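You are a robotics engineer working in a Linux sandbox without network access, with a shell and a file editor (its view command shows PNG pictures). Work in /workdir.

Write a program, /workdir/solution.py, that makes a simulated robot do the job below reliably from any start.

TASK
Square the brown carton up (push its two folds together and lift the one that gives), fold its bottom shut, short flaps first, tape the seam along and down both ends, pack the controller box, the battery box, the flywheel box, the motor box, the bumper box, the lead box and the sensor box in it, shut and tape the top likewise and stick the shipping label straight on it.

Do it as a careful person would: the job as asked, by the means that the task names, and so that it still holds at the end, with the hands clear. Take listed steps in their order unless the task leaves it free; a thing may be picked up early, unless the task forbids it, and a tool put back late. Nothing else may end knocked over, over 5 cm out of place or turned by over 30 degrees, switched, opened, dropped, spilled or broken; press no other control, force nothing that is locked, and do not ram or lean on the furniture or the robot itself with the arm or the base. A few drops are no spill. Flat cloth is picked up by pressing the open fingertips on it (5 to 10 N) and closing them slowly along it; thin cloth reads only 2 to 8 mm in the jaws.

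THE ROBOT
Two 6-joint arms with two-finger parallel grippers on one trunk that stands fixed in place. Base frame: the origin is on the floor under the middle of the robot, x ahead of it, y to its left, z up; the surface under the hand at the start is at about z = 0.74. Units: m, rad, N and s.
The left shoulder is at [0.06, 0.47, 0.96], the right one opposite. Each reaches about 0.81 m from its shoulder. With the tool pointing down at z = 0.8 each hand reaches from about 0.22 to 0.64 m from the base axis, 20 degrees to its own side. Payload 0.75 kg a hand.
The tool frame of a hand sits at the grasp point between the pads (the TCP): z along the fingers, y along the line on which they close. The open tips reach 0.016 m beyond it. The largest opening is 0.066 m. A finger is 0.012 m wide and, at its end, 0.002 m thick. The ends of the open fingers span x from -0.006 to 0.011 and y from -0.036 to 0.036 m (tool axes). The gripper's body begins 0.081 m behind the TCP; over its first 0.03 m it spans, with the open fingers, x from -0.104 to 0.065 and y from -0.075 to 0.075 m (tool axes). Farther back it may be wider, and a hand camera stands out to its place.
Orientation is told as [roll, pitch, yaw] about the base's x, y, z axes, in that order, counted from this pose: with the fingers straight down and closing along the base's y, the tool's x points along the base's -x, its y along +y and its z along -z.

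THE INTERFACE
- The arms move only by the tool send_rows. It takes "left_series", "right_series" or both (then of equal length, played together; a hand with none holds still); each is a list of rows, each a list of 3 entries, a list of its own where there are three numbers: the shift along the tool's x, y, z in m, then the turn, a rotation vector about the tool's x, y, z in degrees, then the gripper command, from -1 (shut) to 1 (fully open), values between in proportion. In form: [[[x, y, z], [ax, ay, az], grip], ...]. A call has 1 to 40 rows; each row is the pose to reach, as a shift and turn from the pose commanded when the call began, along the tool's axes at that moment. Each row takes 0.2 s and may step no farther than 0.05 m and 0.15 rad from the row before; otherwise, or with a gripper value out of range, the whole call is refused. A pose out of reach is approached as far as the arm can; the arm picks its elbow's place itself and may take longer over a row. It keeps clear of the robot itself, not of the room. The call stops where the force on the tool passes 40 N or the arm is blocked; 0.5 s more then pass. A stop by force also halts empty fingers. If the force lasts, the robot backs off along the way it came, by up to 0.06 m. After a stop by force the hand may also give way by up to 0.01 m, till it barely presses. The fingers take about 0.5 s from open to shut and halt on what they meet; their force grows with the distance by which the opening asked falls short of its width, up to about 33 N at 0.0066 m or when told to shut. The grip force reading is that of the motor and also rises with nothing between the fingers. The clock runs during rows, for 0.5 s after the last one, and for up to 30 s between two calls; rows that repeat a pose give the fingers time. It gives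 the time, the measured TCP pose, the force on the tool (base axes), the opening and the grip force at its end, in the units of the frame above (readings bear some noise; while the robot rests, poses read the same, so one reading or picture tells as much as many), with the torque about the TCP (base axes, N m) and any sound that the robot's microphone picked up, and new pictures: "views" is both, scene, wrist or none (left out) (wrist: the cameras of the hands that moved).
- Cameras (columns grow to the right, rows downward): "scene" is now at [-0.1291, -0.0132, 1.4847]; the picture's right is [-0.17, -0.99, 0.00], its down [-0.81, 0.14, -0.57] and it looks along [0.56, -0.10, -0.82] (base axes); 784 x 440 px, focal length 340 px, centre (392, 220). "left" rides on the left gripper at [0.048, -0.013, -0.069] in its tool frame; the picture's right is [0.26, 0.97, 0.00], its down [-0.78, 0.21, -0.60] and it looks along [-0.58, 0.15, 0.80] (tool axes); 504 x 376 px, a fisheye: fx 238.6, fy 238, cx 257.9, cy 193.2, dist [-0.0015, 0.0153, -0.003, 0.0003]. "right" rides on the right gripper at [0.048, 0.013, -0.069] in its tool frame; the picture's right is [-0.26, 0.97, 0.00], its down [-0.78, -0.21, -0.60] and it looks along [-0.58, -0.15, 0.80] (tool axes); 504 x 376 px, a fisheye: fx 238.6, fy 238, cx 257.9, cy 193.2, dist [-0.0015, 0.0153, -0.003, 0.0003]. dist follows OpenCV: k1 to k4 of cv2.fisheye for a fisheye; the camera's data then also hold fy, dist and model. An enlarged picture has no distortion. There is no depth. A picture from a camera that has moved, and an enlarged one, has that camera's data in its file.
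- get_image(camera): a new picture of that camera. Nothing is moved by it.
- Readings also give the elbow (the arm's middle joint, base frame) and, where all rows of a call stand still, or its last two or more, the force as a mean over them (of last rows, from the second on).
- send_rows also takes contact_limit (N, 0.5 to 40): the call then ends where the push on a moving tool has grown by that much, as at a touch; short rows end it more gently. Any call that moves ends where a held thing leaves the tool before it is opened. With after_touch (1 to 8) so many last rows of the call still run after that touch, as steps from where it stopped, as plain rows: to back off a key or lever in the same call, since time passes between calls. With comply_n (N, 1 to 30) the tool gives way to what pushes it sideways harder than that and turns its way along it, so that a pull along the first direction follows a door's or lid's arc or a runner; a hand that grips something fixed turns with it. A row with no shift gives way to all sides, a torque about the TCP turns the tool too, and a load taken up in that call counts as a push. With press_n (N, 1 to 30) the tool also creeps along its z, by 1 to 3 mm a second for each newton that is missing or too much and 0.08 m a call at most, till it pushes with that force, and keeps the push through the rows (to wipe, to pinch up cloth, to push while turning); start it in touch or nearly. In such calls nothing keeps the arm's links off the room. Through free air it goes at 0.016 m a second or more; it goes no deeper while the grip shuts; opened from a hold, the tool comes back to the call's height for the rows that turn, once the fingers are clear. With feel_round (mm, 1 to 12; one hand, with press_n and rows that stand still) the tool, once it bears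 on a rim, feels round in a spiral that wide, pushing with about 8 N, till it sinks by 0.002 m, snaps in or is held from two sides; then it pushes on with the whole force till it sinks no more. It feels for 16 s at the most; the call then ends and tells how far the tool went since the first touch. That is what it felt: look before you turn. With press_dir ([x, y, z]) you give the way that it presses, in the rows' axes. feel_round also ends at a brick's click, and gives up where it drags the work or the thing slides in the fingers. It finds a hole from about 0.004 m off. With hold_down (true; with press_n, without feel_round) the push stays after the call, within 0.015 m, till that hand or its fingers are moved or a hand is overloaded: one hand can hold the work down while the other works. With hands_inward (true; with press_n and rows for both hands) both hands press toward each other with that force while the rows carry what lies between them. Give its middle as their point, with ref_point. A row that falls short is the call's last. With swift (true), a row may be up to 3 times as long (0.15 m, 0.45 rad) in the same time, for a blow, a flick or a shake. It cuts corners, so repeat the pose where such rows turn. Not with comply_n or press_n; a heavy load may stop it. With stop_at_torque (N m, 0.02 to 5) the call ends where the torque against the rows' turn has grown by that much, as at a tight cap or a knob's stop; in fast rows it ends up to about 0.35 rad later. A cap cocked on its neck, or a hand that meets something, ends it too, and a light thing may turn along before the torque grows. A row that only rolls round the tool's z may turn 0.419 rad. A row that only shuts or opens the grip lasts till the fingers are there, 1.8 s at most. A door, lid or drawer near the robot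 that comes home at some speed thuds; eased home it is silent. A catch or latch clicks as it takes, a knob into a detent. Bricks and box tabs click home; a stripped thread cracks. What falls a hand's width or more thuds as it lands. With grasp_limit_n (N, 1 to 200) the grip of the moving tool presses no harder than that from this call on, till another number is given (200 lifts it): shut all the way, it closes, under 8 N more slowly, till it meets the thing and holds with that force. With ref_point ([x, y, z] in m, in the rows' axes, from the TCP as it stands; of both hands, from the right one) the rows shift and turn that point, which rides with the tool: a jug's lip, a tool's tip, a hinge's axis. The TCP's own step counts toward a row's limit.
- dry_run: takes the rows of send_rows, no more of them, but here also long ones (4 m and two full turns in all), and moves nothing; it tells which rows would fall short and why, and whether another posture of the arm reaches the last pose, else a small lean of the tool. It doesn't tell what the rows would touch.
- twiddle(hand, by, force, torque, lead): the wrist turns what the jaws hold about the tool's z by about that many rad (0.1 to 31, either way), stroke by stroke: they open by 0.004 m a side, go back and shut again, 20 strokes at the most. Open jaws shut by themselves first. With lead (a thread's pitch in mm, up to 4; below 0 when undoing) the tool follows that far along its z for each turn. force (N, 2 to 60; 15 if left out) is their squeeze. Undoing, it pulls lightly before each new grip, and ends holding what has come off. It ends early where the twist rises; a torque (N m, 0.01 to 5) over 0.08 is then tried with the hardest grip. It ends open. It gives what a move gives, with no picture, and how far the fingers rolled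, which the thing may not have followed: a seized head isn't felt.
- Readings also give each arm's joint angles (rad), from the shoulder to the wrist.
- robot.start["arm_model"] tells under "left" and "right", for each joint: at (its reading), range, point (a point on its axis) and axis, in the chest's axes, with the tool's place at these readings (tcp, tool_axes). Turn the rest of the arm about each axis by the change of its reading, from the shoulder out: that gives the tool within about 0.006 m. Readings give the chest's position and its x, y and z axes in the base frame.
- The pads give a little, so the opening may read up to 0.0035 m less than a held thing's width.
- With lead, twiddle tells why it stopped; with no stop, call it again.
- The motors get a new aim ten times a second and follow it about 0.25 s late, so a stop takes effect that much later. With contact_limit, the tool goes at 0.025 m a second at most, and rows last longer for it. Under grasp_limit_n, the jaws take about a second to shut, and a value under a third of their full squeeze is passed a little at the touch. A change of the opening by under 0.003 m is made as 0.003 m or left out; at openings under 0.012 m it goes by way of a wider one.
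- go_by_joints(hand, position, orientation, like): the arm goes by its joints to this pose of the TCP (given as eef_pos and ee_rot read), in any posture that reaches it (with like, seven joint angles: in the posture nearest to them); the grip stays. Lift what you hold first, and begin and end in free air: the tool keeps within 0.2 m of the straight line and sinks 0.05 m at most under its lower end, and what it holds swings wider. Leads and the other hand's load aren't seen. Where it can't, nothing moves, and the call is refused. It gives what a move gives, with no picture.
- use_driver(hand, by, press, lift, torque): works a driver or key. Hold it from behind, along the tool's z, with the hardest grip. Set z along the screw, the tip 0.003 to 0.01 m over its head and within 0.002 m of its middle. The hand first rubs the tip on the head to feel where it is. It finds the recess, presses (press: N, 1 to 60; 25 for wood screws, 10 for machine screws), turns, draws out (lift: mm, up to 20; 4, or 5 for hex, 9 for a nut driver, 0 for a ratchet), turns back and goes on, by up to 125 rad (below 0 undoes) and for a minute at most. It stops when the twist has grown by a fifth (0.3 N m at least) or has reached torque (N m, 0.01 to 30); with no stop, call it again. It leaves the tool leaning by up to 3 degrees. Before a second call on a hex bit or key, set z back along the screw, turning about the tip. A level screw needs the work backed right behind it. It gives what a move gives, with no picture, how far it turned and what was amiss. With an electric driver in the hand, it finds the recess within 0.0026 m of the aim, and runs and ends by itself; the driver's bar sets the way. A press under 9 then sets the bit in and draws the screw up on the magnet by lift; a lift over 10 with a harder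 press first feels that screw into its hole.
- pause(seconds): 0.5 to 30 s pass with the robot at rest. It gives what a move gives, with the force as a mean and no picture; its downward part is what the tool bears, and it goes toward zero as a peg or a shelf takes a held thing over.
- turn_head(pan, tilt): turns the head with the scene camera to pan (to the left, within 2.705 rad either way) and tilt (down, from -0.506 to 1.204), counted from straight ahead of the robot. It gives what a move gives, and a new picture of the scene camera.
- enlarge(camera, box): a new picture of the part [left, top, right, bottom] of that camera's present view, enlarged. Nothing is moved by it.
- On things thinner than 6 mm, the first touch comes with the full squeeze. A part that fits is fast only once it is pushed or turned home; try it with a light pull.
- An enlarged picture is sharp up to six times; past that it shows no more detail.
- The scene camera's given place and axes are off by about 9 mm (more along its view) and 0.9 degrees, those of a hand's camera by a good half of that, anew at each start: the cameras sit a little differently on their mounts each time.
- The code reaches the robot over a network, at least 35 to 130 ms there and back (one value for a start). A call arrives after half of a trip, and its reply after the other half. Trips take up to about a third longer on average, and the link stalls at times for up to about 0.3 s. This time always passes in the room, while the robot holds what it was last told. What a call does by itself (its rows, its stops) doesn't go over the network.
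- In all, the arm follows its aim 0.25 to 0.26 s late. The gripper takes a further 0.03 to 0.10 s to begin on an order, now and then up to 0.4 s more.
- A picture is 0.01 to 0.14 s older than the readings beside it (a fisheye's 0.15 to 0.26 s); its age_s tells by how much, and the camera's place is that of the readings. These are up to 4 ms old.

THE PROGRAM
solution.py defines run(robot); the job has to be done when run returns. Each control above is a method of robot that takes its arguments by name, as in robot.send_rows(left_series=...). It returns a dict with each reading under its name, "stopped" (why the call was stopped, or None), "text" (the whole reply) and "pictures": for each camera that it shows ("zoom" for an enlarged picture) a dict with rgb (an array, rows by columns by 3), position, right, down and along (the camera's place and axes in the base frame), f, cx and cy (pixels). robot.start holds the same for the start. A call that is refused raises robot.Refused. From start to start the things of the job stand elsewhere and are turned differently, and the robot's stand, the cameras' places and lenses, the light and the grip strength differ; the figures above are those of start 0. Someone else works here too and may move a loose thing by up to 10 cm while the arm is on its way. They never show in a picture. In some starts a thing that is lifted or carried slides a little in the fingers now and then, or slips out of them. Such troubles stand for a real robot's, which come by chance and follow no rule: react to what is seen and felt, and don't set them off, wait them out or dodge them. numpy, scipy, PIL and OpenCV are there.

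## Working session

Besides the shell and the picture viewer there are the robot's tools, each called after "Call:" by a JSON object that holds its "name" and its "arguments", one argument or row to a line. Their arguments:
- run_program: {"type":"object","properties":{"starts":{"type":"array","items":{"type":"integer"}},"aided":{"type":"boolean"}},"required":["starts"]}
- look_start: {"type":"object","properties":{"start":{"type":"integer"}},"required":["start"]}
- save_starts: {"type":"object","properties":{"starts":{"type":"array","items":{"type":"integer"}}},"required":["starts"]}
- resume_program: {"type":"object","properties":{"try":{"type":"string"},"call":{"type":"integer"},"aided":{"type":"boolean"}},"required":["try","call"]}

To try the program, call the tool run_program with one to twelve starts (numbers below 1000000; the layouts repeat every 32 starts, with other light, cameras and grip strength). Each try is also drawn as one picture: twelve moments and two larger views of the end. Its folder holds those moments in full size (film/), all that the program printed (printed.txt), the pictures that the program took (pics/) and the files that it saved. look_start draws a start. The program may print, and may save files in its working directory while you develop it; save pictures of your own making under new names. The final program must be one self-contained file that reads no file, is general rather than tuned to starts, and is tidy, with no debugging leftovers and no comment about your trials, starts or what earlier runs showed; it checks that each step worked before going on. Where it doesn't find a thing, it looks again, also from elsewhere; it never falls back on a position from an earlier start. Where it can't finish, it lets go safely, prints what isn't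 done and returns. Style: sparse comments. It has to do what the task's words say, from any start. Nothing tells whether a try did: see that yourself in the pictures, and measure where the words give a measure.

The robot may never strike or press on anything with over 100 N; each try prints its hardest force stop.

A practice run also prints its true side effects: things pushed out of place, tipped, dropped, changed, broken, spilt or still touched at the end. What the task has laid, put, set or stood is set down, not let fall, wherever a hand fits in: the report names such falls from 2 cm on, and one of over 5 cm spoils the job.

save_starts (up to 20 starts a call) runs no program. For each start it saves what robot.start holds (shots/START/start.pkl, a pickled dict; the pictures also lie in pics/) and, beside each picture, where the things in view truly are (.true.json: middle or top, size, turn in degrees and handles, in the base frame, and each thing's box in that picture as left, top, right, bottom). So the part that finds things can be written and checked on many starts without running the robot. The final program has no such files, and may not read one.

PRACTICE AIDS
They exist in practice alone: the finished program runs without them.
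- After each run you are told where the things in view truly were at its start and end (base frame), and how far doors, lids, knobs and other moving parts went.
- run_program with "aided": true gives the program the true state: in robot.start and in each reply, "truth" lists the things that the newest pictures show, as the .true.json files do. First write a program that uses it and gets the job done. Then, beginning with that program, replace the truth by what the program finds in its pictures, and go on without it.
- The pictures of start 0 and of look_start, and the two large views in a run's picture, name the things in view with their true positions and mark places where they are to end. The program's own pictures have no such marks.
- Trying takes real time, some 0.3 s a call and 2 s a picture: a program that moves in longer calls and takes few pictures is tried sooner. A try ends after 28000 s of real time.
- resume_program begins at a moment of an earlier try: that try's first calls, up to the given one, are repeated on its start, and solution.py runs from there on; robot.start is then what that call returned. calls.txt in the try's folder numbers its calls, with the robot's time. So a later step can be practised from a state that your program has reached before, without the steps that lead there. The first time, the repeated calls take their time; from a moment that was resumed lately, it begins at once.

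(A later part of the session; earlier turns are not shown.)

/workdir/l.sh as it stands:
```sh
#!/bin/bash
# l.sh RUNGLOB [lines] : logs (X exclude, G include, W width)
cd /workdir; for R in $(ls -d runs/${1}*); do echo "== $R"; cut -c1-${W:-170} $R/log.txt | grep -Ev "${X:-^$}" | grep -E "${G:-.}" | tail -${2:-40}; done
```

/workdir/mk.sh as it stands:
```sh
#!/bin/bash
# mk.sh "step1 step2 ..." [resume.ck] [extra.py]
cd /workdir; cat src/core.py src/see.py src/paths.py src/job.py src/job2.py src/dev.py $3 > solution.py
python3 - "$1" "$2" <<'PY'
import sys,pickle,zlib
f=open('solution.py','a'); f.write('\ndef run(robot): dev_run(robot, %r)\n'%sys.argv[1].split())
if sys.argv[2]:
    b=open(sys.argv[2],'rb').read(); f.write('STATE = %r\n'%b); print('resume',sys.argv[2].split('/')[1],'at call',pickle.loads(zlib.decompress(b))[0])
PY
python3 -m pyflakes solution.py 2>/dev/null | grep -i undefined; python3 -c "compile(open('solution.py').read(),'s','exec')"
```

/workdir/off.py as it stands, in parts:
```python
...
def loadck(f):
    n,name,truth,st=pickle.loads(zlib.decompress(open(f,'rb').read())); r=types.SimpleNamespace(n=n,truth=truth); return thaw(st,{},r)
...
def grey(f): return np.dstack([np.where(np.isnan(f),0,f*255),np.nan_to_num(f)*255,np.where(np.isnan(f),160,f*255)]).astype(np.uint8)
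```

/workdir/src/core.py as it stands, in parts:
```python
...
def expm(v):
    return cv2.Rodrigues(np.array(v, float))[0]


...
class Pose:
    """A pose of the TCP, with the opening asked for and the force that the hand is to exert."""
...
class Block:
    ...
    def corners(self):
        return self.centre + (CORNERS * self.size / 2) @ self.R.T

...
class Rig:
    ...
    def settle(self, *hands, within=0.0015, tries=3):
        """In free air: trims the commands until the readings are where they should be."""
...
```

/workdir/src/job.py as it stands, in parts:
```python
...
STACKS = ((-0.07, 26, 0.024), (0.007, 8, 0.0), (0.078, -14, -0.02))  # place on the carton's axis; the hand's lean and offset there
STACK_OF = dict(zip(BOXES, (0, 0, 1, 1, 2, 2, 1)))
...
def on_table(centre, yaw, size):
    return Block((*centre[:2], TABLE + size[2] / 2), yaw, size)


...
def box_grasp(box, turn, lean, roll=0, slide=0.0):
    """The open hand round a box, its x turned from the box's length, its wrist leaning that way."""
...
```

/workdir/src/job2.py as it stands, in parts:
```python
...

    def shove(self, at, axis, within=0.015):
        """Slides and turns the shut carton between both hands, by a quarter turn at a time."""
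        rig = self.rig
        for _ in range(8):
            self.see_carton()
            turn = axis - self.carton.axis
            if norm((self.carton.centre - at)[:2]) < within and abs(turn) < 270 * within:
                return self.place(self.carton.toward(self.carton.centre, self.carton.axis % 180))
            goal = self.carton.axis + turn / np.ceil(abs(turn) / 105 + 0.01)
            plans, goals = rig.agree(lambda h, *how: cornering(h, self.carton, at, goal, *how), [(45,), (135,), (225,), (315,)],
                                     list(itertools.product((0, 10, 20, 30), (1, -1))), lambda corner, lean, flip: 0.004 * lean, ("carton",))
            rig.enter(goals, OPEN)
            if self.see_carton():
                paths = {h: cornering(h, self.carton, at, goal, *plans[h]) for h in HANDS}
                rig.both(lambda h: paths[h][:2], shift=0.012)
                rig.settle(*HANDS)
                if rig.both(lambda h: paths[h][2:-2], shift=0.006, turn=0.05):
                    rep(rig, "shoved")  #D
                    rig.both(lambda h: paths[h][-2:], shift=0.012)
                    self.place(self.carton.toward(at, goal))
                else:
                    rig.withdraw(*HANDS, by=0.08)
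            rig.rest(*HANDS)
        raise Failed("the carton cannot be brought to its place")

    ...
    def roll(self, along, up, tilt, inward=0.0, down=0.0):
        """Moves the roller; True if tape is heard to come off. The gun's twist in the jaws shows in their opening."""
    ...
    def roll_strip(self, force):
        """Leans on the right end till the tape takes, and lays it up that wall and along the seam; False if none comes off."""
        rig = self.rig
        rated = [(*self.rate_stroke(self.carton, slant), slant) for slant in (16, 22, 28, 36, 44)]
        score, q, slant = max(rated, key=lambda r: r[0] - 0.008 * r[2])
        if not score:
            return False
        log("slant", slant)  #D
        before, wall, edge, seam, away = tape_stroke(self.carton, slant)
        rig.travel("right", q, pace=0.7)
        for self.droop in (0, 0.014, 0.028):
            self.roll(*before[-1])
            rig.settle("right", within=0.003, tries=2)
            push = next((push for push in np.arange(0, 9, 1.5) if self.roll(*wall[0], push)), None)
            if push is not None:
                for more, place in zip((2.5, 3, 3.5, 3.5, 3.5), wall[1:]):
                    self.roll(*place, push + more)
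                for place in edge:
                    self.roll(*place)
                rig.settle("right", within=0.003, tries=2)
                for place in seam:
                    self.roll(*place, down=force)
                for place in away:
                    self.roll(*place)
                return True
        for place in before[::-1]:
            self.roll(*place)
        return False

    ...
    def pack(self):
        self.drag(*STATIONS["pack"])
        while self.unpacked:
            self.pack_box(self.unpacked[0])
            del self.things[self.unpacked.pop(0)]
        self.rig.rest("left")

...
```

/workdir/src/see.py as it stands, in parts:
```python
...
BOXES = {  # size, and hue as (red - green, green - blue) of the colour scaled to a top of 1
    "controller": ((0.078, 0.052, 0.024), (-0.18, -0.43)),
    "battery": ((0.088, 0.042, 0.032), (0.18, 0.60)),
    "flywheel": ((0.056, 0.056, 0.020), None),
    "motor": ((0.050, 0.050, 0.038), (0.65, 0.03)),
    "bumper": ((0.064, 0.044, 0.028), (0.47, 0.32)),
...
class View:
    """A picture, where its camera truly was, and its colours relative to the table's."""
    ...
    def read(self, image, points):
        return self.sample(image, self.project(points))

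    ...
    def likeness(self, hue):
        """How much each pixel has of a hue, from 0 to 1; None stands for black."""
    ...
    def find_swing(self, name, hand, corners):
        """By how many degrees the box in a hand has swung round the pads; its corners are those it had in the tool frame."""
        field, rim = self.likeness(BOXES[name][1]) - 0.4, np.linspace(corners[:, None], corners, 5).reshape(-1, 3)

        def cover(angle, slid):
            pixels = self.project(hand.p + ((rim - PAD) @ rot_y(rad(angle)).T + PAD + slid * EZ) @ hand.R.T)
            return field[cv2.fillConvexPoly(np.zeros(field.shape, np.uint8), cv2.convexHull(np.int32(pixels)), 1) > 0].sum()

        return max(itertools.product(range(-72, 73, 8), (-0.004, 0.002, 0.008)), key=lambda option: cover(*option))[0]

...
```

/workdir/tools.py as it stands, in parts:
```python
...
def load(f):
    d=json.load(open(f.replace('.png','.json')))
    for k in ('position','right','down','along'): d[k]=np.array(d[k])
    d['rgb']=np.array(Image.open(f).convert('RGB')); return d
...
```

```bash
cd /workdir && G='swing|held shift|^pack|STOP' ./l.sh 103 60; G='carton \[|shoved|agree' ./l.sh 103 26; cat off.py | head -60
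```

```text
== runs/103_start3
pack controller (180, 23, 0, 0.024)
   swing 0
   held shift [-2. -3. -1.] tilt 3
pack battery (180, 26, 0, 0.024)
   swing 0
   held shift [-2. -4. -0.] tilt 1
pack flywheel (180, 8, 0, 0.0)
   swing 8
   held shift [ 1. -4. -0.] tilt 18
pack motor (270, 8, 0, 0.0)
   swing 8
   held shift [ 2. -3.  3.] tilt 17
pack bumper (180, -14, 0, -0.02)
   #547 send_rows STOP stopped in row 13 (left hand): the held thing left the tool; the commanded pose is now the measured one
pack bumper (180, -14, 0, -0.02)
   swing 32
   held shift [ 2. -4.  1.] tilt 40
pack bumper (0, -14, 0, -0.02)
   swing 32
   held shift [ 3. -4. -2.] tilt 40
pack bumper (0, -14, 0, -0.02)
   swing 32
   held shift [ 2. -3. -0.] tilt 43
pack bumper (0, -14, 0, -0.02)
   swing 40
   held shift [ 3. -4.  1.] tilt 39
pack bumper (0, -14, 0, -0.02)
   swing 24
   held shift [ 1. -3. -3.] tilt 40
pack bumper (0, -14, 0, -0.02)
   swing 16
   held shift [-1. -3. -3.] tilt 42
pack lead (180, -14, 0, -0.02)
   #703 send_rows STOP stopped in row 6 (left hand): the held thing left the tool; the commanded pose is now the measured one
pack lead (180, -14, 0, -0.02)
   swing 0
   held shift [ 1. -4. -5.] tilt 40
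pack sensor (90, 8, 0, 0.0)
   swing 0
   held shift [ 2. -4.  1.] tilt 17
== runs/103_start3
shoved #1024 t=2099 r tip[ 0.398 -0.269  0.812] e[ 1.  0. -1.] r[-0. -0. -0.] F[ 4.  2. -1.] w65.9
   carton [ 0.39  -0.141] -51 (90, 90, 90, 90) share 0.84 err [-0.  6.] 0 tilt None bb90 bt90 bw88 fb90 ft90 lb90 lt90 lw92 rb90 rt90 rw92
agree 1.86 {'left': (135, 10, -1), 'right': (135, 0, -1)}
   carton [ 0.389 -0.14 ] -51 (90, 90, 90, 90) share 0.83 err [-1.  7.] 0 tilt None bb90 bt90 bw88 fb90 ft90 lb90 lt90 lw92 rb90 rt90 rw92
shoved #1037 t=2132 l tip[ 0.397 -0.012  0.814] e[3. 1. 1.] r[-0. -0.  0.] F[-4.  5. -0.] w66.1
shoved #1037 t=2132 r tip[ 0.398 -0.269  0.814] e[0. 0. 1.] r[0. 0. 0.] F[ 3.  2. -1.] w65.9
   carton [ 0.389 -0.14 ] -51 (90, 90, 90, 90) share 0.84 err [-1.  7.] 0 tilt None bb90 bt90 bw88 fb90 ft90 lb90 lt90 lw92 rb90 rt90 rw92
agree 1.86 {'left': (135, 10, -1), 'right': (135, 0, -1)}
   carton [ 0.389 -0.141] -51 (90, 90, 90, 90) share 0.85 err [-1.  6.] 0 tilt None bb90 bt90 bw88 fb90 ft90 lb90 lt90 lw92 rb90 rt90 rw92
shoved #1050 t=2164 l tip[ 0.396 -0.013  0.816] e[2. 0. 2.] r[-0. -0.  0.] F[-3.  5. -0.] w66.1
shoved #1050 t=2164 r tip[ 0.399 -0.269  0.813] e[1. 0. 0.] r[-0. -0.  0.] F[ 2.  1. -1.] w65.9
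   carton [ 0.39  -0.141] -51 (90, 90, 90, 90) share 0.84 err [-0.  6.] 0 tilt None bb90 bt90 bw88 fb90 ft90 lb90 lt90 lw92 rb90 rt90 rw92
agree 1.86 {'left': (135, 10, -1), 'right': (135, 0, -1)}
   carton [ 0.389 -0.14 ] -51 (90, 90, 90, 90) share 0.84 err [-1.  7.] 0 tilt None bb90 bt90 bw88 fb90 ft90 lb90 lt90 lw92 rb90 rt90 rw92
shoved #1063 t=2197 l tip[ 0.395 -0.015  0.818] e[ 1. -1.  5.] r[-0. -0. -0.] F[-4.  7.  1.] w66.1
shoved #1063 t=2197 r tip[ 0.397 -0.269  0.812] e[-1. -0. -1.] r[ 0. -0.  0.] F[ 3.  1. -1.] w66.1
   carton [ 0.389 -0.14 ] -51 (90, 90, 90, 90) share 0.83 err [-1.  7.] 1 tilt None bb90 bt90 bw88 fb90 ft90 lb90 lt90 lw92 rb90 rt90 rw92
agree 1.86 {'left': (135, 10, -1), 'right': (135, 0, -1)}
   carton [ 0.389 -0.14 ] -51 (90, 90, 90, 90) share 0.83 err [-1.  7.] 1 tilt None bb90 bt90 bw88 fb90 ft90 lb90 lt90 lw92 rb90 rt90 rw92
shoved #1076 t=2229 l tip[ 0.395 -0.014  0.816] e[ 1. -0.  2.] r[-0. -0. -0.] F[-4.  6.  0.] w66.1
shoved #1076 t=2229 r tip[ 0.396 -0.27   0.812] e[-1. -1. -1.] r[-0.  0.  0.] F[ 3.  1. -1.] w65.9
   carton [ 0.389 -0.141] -51 (90, 90, 90, 90) share 0.84 err [-1.  6.] 1 tilt None bb90 bt90 bw88 fb90 ft90 lb90 lt90 lw92 rb90 rt90 rw92
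agree 1.86 {'left': (135, 10, -1), 'right': (135, 0, -1)}
   carton [ 0.389 -0.14 ] -51 (90, 90, 90, 90) share 0.83 err [-1.  7.] 1 tilt None bb90 bt90 bw88 fb90 ft90 lb90 lt90 lw92 rb90 rt90 rw92
shoved #1089 t=2261 l tip[ 0.395 -0.014  0.815] e[ 1. -1.  2.] r[-0.  0.  0.] F[-4.  6.  0.] w66.1
shoved #1089 t=2261 r tip[ 0.398 -0.27   0.811] e[ 1. -1. -2.] r[-0.  0.  0.] F[ 3.  1. -2.] w65.9
exec(open('/workdir/plan1.py').read().split("if __name__")[0])
import zlib
log=lambda *a: None
def loadck(f):
    n,name,truth,st=pickle.loads(zlib.decompress(open(f,'rb').read())); r=types.SimpleNamespace(n=n,truth=truth); return thaw(st,{},r)
def why(g,h,path,ignore=()):
    path=densify(path); arm=g.arm[h]; out=[]
    gap=max(arm.gap if a.gap is None else a.gap for a in path)
    for q in arm.postures(path[:1])[:,0]:
        Q=arm.track(path,q); m=np.nan_to_num(np.minimum(Q-LIMITS[:,0],LIMITS[:,1]-Q),nan=-9); i,k=np.unravel_index(m.argmin(),m.shape)
        c=g.clearance(h,np.nan_to_num(Q),(*ignore,OTHER[h]),gap)
        out.append(f"m{m.min():.2f}(j{k}@{i}/{len(Q)}) el{np.nanmin(Q[:,2]):.2f} w{np.nanmin(np.abs(Q[:,4])):.2f}@{np.nanargmin(np.abs(Q[:,4])) if np.isfinite(Q[:,4]).any() else -1} c{c.min()*1000:.0f}@{c.argmin()}")
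    return " | ".join(out)
def sview(j,f):
    p=load(f); return View(p,*Eyes.scene_camera(p,j.eyes.error),j.eyes.white['scene'])
def overlay(v,field,pieces,reach=.004):
    im=np.clip(v.picture['rgb']*1.4,0,255).astype(np.uint8).copy(); P,A=v.outline(pieces,.006); good,n,t=v.edges(field,P,A,reach*v.scale(P[0]))
    for p,g in zip(v.project(P),good): cv2.circle(im,(int(p[0]),int(p[1])),1,(0,255,0) if g else (255,0,255),-1)
    return im
def grey(f): return np.dstack([np.where(np.isnan(f),0,f*255),np.nan_to_num(f)*255,np.where(np.isnan(f),160,f*255)]).astype(np.uint8)
```

```bash
cd /workdir && ls runs/103_start3/pics | grep left.png | tr '\n' ' '; grep -n "swing" -B6 runs/103_start3/log.txt | grep -E "#|swing" | head -20; cat mont.py; grep -n "views\|wrist" runs/103_start3/calls.txt | head -40 | cut -c1-100
```

```text
490_left.png 501_left.png 519_left.png 531_left.png 547_left.png 556_left.png 571_left.png 582_left.png 598_left.png 614_left.png 621_left.png 633_left.png 645_left.png 656_left.png 668_left.png 680_left.png 690_left.png 701_left.png 712_left.png 721_left.png 732_left.png 740_left.png 759_left.png 774_left.png 782_left.png 797_left.png 807_left.png 6:   swing 0
14:   swing 0
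22:   swing 8
30:   swing 8
44:   swing 32
52:   swing 32
60:   swing 32
68:   swing 40
76:   swing 24
84:   swing 16
91-   #703 send_rows STOP stopped in row 6 (left hand): the held thing left the tool; the commanded pose is now the measured one
96:   swing 0
104:   swing 0
import sys
from PIL import Image, ImageDraw
def mont(files, out, cols=2, w=784):
    ims=[]
    for f in files:
        im=Image.open(f).convert('RGB'); s=w/im.width
        im=im.resize((w,int(im.height*s)),Image.LANCZOS)
        ImageDraw.Draw(im).text((3,3),f.split('/')[-1],fill=(255,255,0)); ims.append(im)
    rows=[ims[i:i+cols] for i in range(0,len(ims),cols)]
    H=sum(max(i.height for i in r) for r in rows)
    W=Image.new('RGB',(w*cols,H)); y=0
    for r in rows:
        for k,i in enumerate(r): W.paste(i,(k*w,y))
        y+=max(i.height for i in r)
    W.save(out)
if __name__=='__main__':
    mont(sys.argv[4:],sys.argv[1],int(sys.argv[2]),int(sys.argv[3]))
```

```bash
cd /workdir/runs/103_start3/pics && python3 ../../../mont.py /workdir/pics/m.png 4 330 501_left.png 531_left.png 556_left.png 582_left.png 621_left.png 645_left.png 774_left.png 807_left.png
```

```text
(no output)
```

View /workdir/pics/m.png

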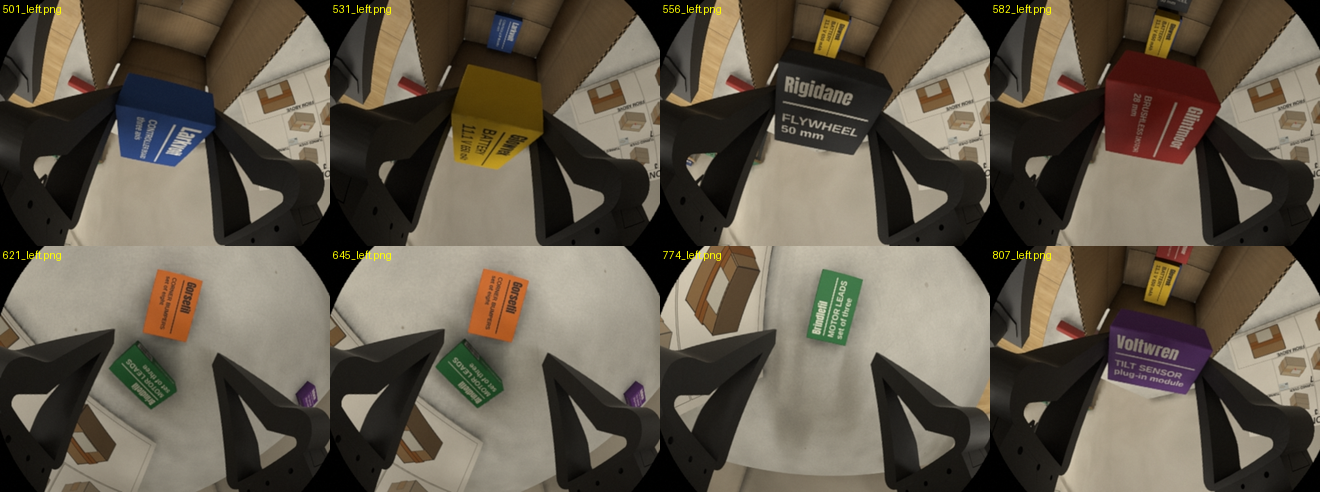

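```bash
cd /workdir && tail -8 off.py | cut -c1-250; cat > t1.py <<'E'
exec(open('off.py').read())
j=loadck('runs/103_start3/pack.ck')
ims=[]
for n,name in ((614,'bumper'),(633,'bumper'),(656,'bumper'),(782,'lead')):
    p=load(f'runs/103_start3/pics/{n}_left.png'); v=View(p,white=j.eyes.white['left'])
    ims+= [p['rgb'],grey(v.likeness(BOXES[name][1]))]
im=np.vstack([np.hstack(ims[:4]),np.hstack(ims[4:])]); cv2.imwrite('pics/m.png',cv2.resize(im,None,fx=.6,fy=.6)[...,::-1])
E
python3 t1.py
```

```text
    return " | ".join(out)
def sview(j,f):
    p=load(f); return View(p,*Eyes.scene_camera(p,j.eyes.error),j.eyes.white['scene'])
def overlay(v,field,pieces,reach=.004):
    im=np.clip(v.picture['rgb']*1.4,0,255).astype(np.uint8).copy(); P,A=v.outline(pieces,.006); good,n,t=v.edges(field,P,A,reach*v.scale(P[0]))
    for p,g in zip(v.project(P),good): cv2.circle(im,(int(p[0]),int(p[1])),1,(0,255,0) if g else (255,0,255),-1)
    return im
def grey(f): return np.dstack([np.where(np.isnan(f),0,f*255),np.nan_to_num(f)*255,np.where(np.isnan(f),160,f*255)]).astype(np.uint8)
```

View /workdir/pics/m.png

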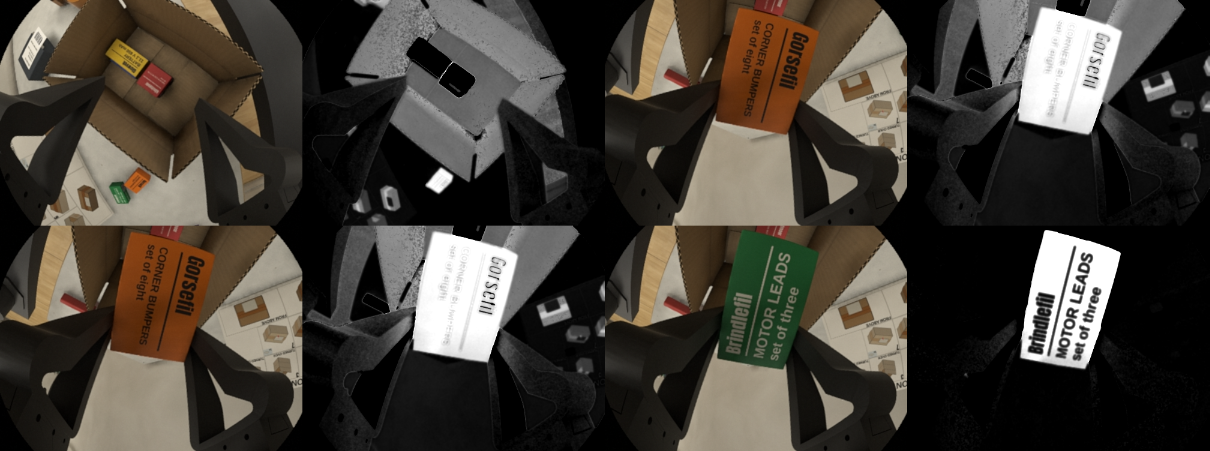

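```bash
cd /workdir && for r in $(ls -d runs/0[789]* runs/10*); do grep -A1 "^slant" $r/log.txt 2>/dev/null | grep true | sed "s/^/$r/" | awk '{print $1,$5,$6,$7,$8,$9,$10,$11,$12,$13,$14}' | cut -c6-110; done | tail -24; grep -A16 "^slant" runs/103_start3/log.txt | cut -c1-110
```

```text
slant 16
  #840 f0 tw-0 read[-164    1  -46] true[-170  -10  -48] psi150 yw-6 F[ 3  4 -3] w21.8
  #842 f0 tw-0 read[-139   -1  -48] true[-143  -13  -48] psi152 yw-6 F[-5 -3 -6] w21.8
  #843 f2 tw-0 read[-138   -3  -48] true[-143  -15  -49] psi151 yw-6 F[-5 -2 -6] w21.8
  #844 f3 tw-0 read[-137   -3  -47] true[-143  -16  -49] psi151 yw-7 F[-5 -2 -5] w21.8
  #845 f4 tw-0 read[-136   -4  -46] true[-143  -14  -50] psi150 yw-6 F[-9 -2 -5] w22.0
  #846 f6 tw-1 read[-134   -4  -44] true[-143  -15  -52] psi149 yw-7 F[-10  -3  -6] w22.3
  #847 f8 tw-2 read[-128   -5  -41] true[-142   -9  -59] psi146 yw-4 F[-10  -3  -6] w23.2 rip
  #848 f10 tw-6 read[-122  -10  -19] true[-142  -14  -59] psi144 yw-4 F[-6  2 -2] w25.4
  #849 f10 tw-14 read[-114  -16   17] true[-143  -15  -48] psi141 yw-2 F[-9 -0 -8] w28.8 snap rip
  #850 f11 tw-15 read[-114  -17   28] true[-143  -17  -38] psi141 yw-2 F[-12  -1  -7] w29.0
  #851 f11 tw-15 read[-113  -18   39] true[-143  -17  -28] psi141 yw-2 F[-12  -2  -8] w29.2 rip
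  #852 f11 tw-15 read[-113  -18   45] true[-142  -15  -21] psi141 yw-1 F[-12  -3  -8] w29.2
  #853 f0 tw-15 read[-111    1   62] true[-139    7   17] psi136 yw-0 F[-2 -4 -5] w26.5 rip
  #854 f0 tw-15 read[-82   0  55] true[-100   -5   40] psi119 yw-3 F[-4 -4 -5] w23.6
  #855 f0 tw-7 read[-89   1  31] true[-95  -7  28] psi101 yw-3 F[-2 -3 -4] w22.0
  #857 f0 tw0 read[-110   -4   14] true[-107   -6   14] psi105 yw-3 F[-1 -0  6] w22.1 ripsed: -e expression #1, char 13: unknown option to 's'
sed: -e expression #1, char 13: unknown option to 's'
sed: -e expression #1, char 13: unknown option to 's'
sed: -e expression #1, char 13: unknown option to 's'
sed: -e expression #1, char 13: unknown option to 's'
sed: -e expression #1, char 13: unknown option to 's'
sed: -e expression #1, char 13: unknown option to 's'
sed: -e expression #1, char 13: unknown option to 's'
sed: -e expression #1, char 13: unknown option to 's'
sed: -e expression #1, char 13: unknown option to 's'
sed: -e expression #1, char 13: unknown option to 's'
sed: -e expression #1, char 13: unknown option to 's'
sed: -e expression #1, char 13: unknown option to 's'
sed: -e expression #1, char 13: unknown option to 's'
sed: -e expression #1, char 13: unknown option to 's'
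sed: -e expression #1, char 13: unknown option to 's'
sed: -e expression #1, char 13: unknown option to 's'
sed: -e expression #1, char 13: unknown option to 's'
sed: -e expression #1, char 13: unknown option to 's'
sed: -e expression #1, char 13: unknown option to 's'
sed: -e expression #1, char 13: unknown option to 's'
sed: -e expression #1, char 13: unknown option to 's'
sed: -e expression #1, char 13: unknown option to 's'
sed: -e expression #1, char 13: unknown option to 's'
sed: -e expression #1, char 13: unknown option to 's'
sed: -e expression #1, char 13: unknown option to 's'
sed: -e expression #1, char 13: unknown option to 's'
sed: -e expression #1, char 13: unknown option to 's'
sed: -e expression #1, char 13: unknown option to 's'
sed: -e expression #1, char 13: unknown option to 's'
sed: -e expression #1, char 13: unknown option to 's'
sed: -e expression #1, char 13: unknown option to 's'
sed: -e expression #1, char 13: unknown option to 's'
sed: -e expression #1, char 13: unknown option to 's'
sed: -e expression #1, char 13: unknown option to 's'
sed: -e expression #1, char 13: unknown option to 's'
sed: -e expression #1, char 13: unknown option to 's'
sed: -e expression #1, char 13: unknown option to 's'
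sed: -e expression #1, char 13: unknown option to 's'
```

```bash
cd /workdir && for r in $(ls -d runs/0[89]* runs/10*); do grep -A1 "^slant" $r/log.txt 2>/dev/null | grep true | while read l; do echo "${r#runs/} $l" | cut -c1-105; done; done | tail -16; grep -A24 "^slant" runs/100_start3/log.txt | cut -c1-100 | tail -20
```

```text
092_start3 #256 f0 tw-0 read[-173    3   -3] true[-178    7   -1] psi139 F[ 4  3 -5] w22.0
092_start3 #347 f0 tw-0 read[-173    3   -3] true[-177   10   -1] psi139 F[ 4  3 -5] w22.0
092_start3 #437 f0 tw-0 read[-173    4   -3] true[-178    7   -0] psi139 F[ 5  2 -4] w22.0
092_start3 #526 f0 tw-0 read[-173    3   -1] true[-177    6   -1] psi139 F[ 5  4 -5] w22.0
095_start3 #257 f0 tw-0 read[-174    3   -3] true[-177  -12   -7] psi138 F[ 5  3 -5] w21.8
096_start3 #258 f0 tw-0 read[-174    3   -2] true[-175    7   -4] psi139 F[ 4  3 -4] w21.8
096_start3 #347 f0 tw-0 read[-173    2   -2] true[-178    4   -0] psi139 F[ 6  4 -6] w21.8
096_start3 #395 f0 tw-0 read[-172    2   -1] true[-176    8   -2] psi139 F[ 5  4 -5] w21.8
097_start3 #271 f0 tw-0 read[-173    2   -3] true[-182   -5   -0] psi139 yw-1 F[ 5  4 -5] w21.8
098_start3 #255 f0 tw-0 read[-174    3   -2] true[-181   -3   -1] psi139 yw-2 F[ 3  3 -5] w21.8
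100_start3 #257 f0 tw-0 read[-163    0  -43] true[-160    4  -44] psi163 yw-2 F[ 4  2 -3] w21.8
100_start3 #344 f0 tw-0 read[-164   -0  -43] true[-171   -2  -43] psi163 yw-2 F[ 2  3 -3] w21.8
103_start3 #840 f0 tw-0 read[-164    1  -46] true[-170  -10  -48] psi150 yw-6 F[ 3  4 -3] w21.8
  #347 f2 tw-0 read[-137   -1  -45] true[-144   -1  -45] psi164 yw-2 F[-5 -1 -7] w21.8
  #348 f3 tw-0 read[-137   -1  -45] true[-144   -0  -46] psi164 yw-2 F[-9 -1 -5] w21.8 rip
  #349 f6 tw-0 read[-136   -2  -36] true[-144    1  -46] psi161 yw-2 F[-11  -4  -7] w22.3
  #350 f6 tw-2 read[-132   -2  -20] true[-143    2  -41] psi157 yw-1 F[-11  -5  -6] w23.2
  #351 f6 tw-6 read[-128    1   -1] true[-142    8  -28] psi155 yw0 F[-10  -3  -7] w23.9 rip
  #352 f6 tw-8 read[-127    1   19] true[-142    9  -13] psi153 yw1 F[-7 -1 -6] w24.5 rip
  #353 f0 tw-11 read[-118    1   50] true[-141   11   19] psi140 yw2 F[-1 -0 -6] w24.7
  #354 f0 tw-12 read[-90   4  45] true[-104   -4   42] psi123 yw-3 F[-2 -2 -5] w22.3
  #355 f0 tw-2 read[-101    3   25] true[-112   -7   27] psi101 yw-3 F[-2 -4 -2] w22.3
  #357 f0 tw0 read[-106   -5   14] true[-112   -8   16] psi103 yw-4 F[-1 -0  7] w22.0 rip
  #358 f0 tw0 read[-36  -3  14] true[-42  -7  16] psi109 yw-3 F[-2 -2  3] w22.0 rip rip
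  #359 f0 tw0 read[40 -2 13] true[32 -7 14] psi116 yw-3 F[-1 -3  4] w22.0 rip rip
  #360 f0 tw1 read[27 -1 48] true[20 -8 51] psi115 yw-3 F[ 1 -1 -6] w22.0
  #361 f0 tw-1 read[-27  -0 166] true[-36  -6 166] psi122 yw-4 F[ 1  4 -7] w22.0 snap
   gun share 1.00 (array([7., 7.]), 1)
   carton [ 0.402 -0.142] 125 (90, 90, 90, 90) share 0.87 err [4. 1.] 0 tilt None bb90 bw88 fb90 lb9
seam [0.5  0.5  0.5  0.51 0.49 0.48 0.48 0.48 0.48 0.47 0.46 0.47]
taped [0.5  0.5  0.5  0.5  0.49 0.48] [0.37 0.37]
CK tape_bottom #381 t=852
DONE
```

```bash
cd /workdir && python3 - <<'E'
import re
def sub(f,a,b):
    s=open(f).read(); assert s.count(a)==1,(f,a,s.count(a)); open(f,'w').write(s.replace(a,b))
sub('src/see.py','''        field, rim = self.likeness(BOXES[name][1]) - 0.4, np.linspace(corners[:, None], corners, 5).reshape(-1, 3)
''','''        field = np.clip((self.likeness(BOXES[name][1]) - 0.7) / 0.15, 0, 1) - 0.4
        rim = np.linspace(corners[:, None], corners, 5).reshape(-1, 3)
''')
sub('src/job2.py','''    def shove(self, at, axis, within=0.015):
        """Slides and turns the shut carton between both hands, by a quarter turn at a time."""''','''    def shove(self, at, axis, within=0.015):
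        """Slides and turns the shut carton between both hands, by a quarter turn at a time; it trails them a little."""''')
sub('src/job2.py','''abs(turn) < 270 * within:''','''abs(turn) < 300 * within:''')
sub('src/job2.py','''            goal = self.carton.axis + turn / np.ceil(abs(turn) / 105 + 0.01)
''','''            goal = self.carton.axis + turn / np.ceil(abs(turn) / 105 + 0.01) + np.clip(turn, -3.5, 3.5)
''')
sub('src/job2.py','''        for self.droop in (0, 0.014, 0.028):
            self.roll(*before[-1])
            rig.settle("right", within=0.003, tries=2)
            push = next((push for push in np.arange(0, 9, 1.5) if self.roll(*wall[0], push)), None)''','''        for self.droop, most in ((0.004, 5), (0.016, 5), (-0.008, 5), (0.004, 8), (0.016, 8), (0.028, 8)):
            self.roll(*before[-1])
            rig.settle("right", within=0.003, tries=2)
            push = next((push for push in np.arange(0, most, 1.5) if self.roll(*wall[0], push)), None)''')
E
cat > t1.py <<'E'
exec(open('off.py').read())
j=loadck('runs/103_start3/pack.ck'); arm=j.rig.arm['left']
for n,name in ((501,'controller'),(531,'battery'),(556,'flywheel'),(582,'motor'),(633,'bumper'),(656,'bumper'),(680,'bumper'),(701,'bumper'),(721,'bumper'),(740,'bumper'),(782,'lead'),(807,'sensor')):
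    p=load(f'runs/103_start3/pics/{n}_left.png'); v=View(p,arm.eye[0]+arm.mount[:3],expm(arm.mount[3:])@arm.eye[1],j.eyes.white['left'])
    _,lean,slide=STACKS[STACK_OF[name]]; s=BOXES[name][0]
    if name=='sensor': s=(s[1],s[0],s[2])
    home=on_table((0,0),0,s); g=box_grasp(home,0,lean,0,slide)
    print(name,v.find_swing(name,Pose(np.zeros(3),np.eye(3)),(home.corners()-g.p)@g.R),end='; ')
E
python3 t1.py; ./mk.sh "$(cat ALL)"
```

```text
controller 0; battery 0; flywheel 8; motor 8; bumper 8; bumper 0; bumper 8; bumper 8; bumper 0; bumper 0; lead 0; sensor 0; 
```

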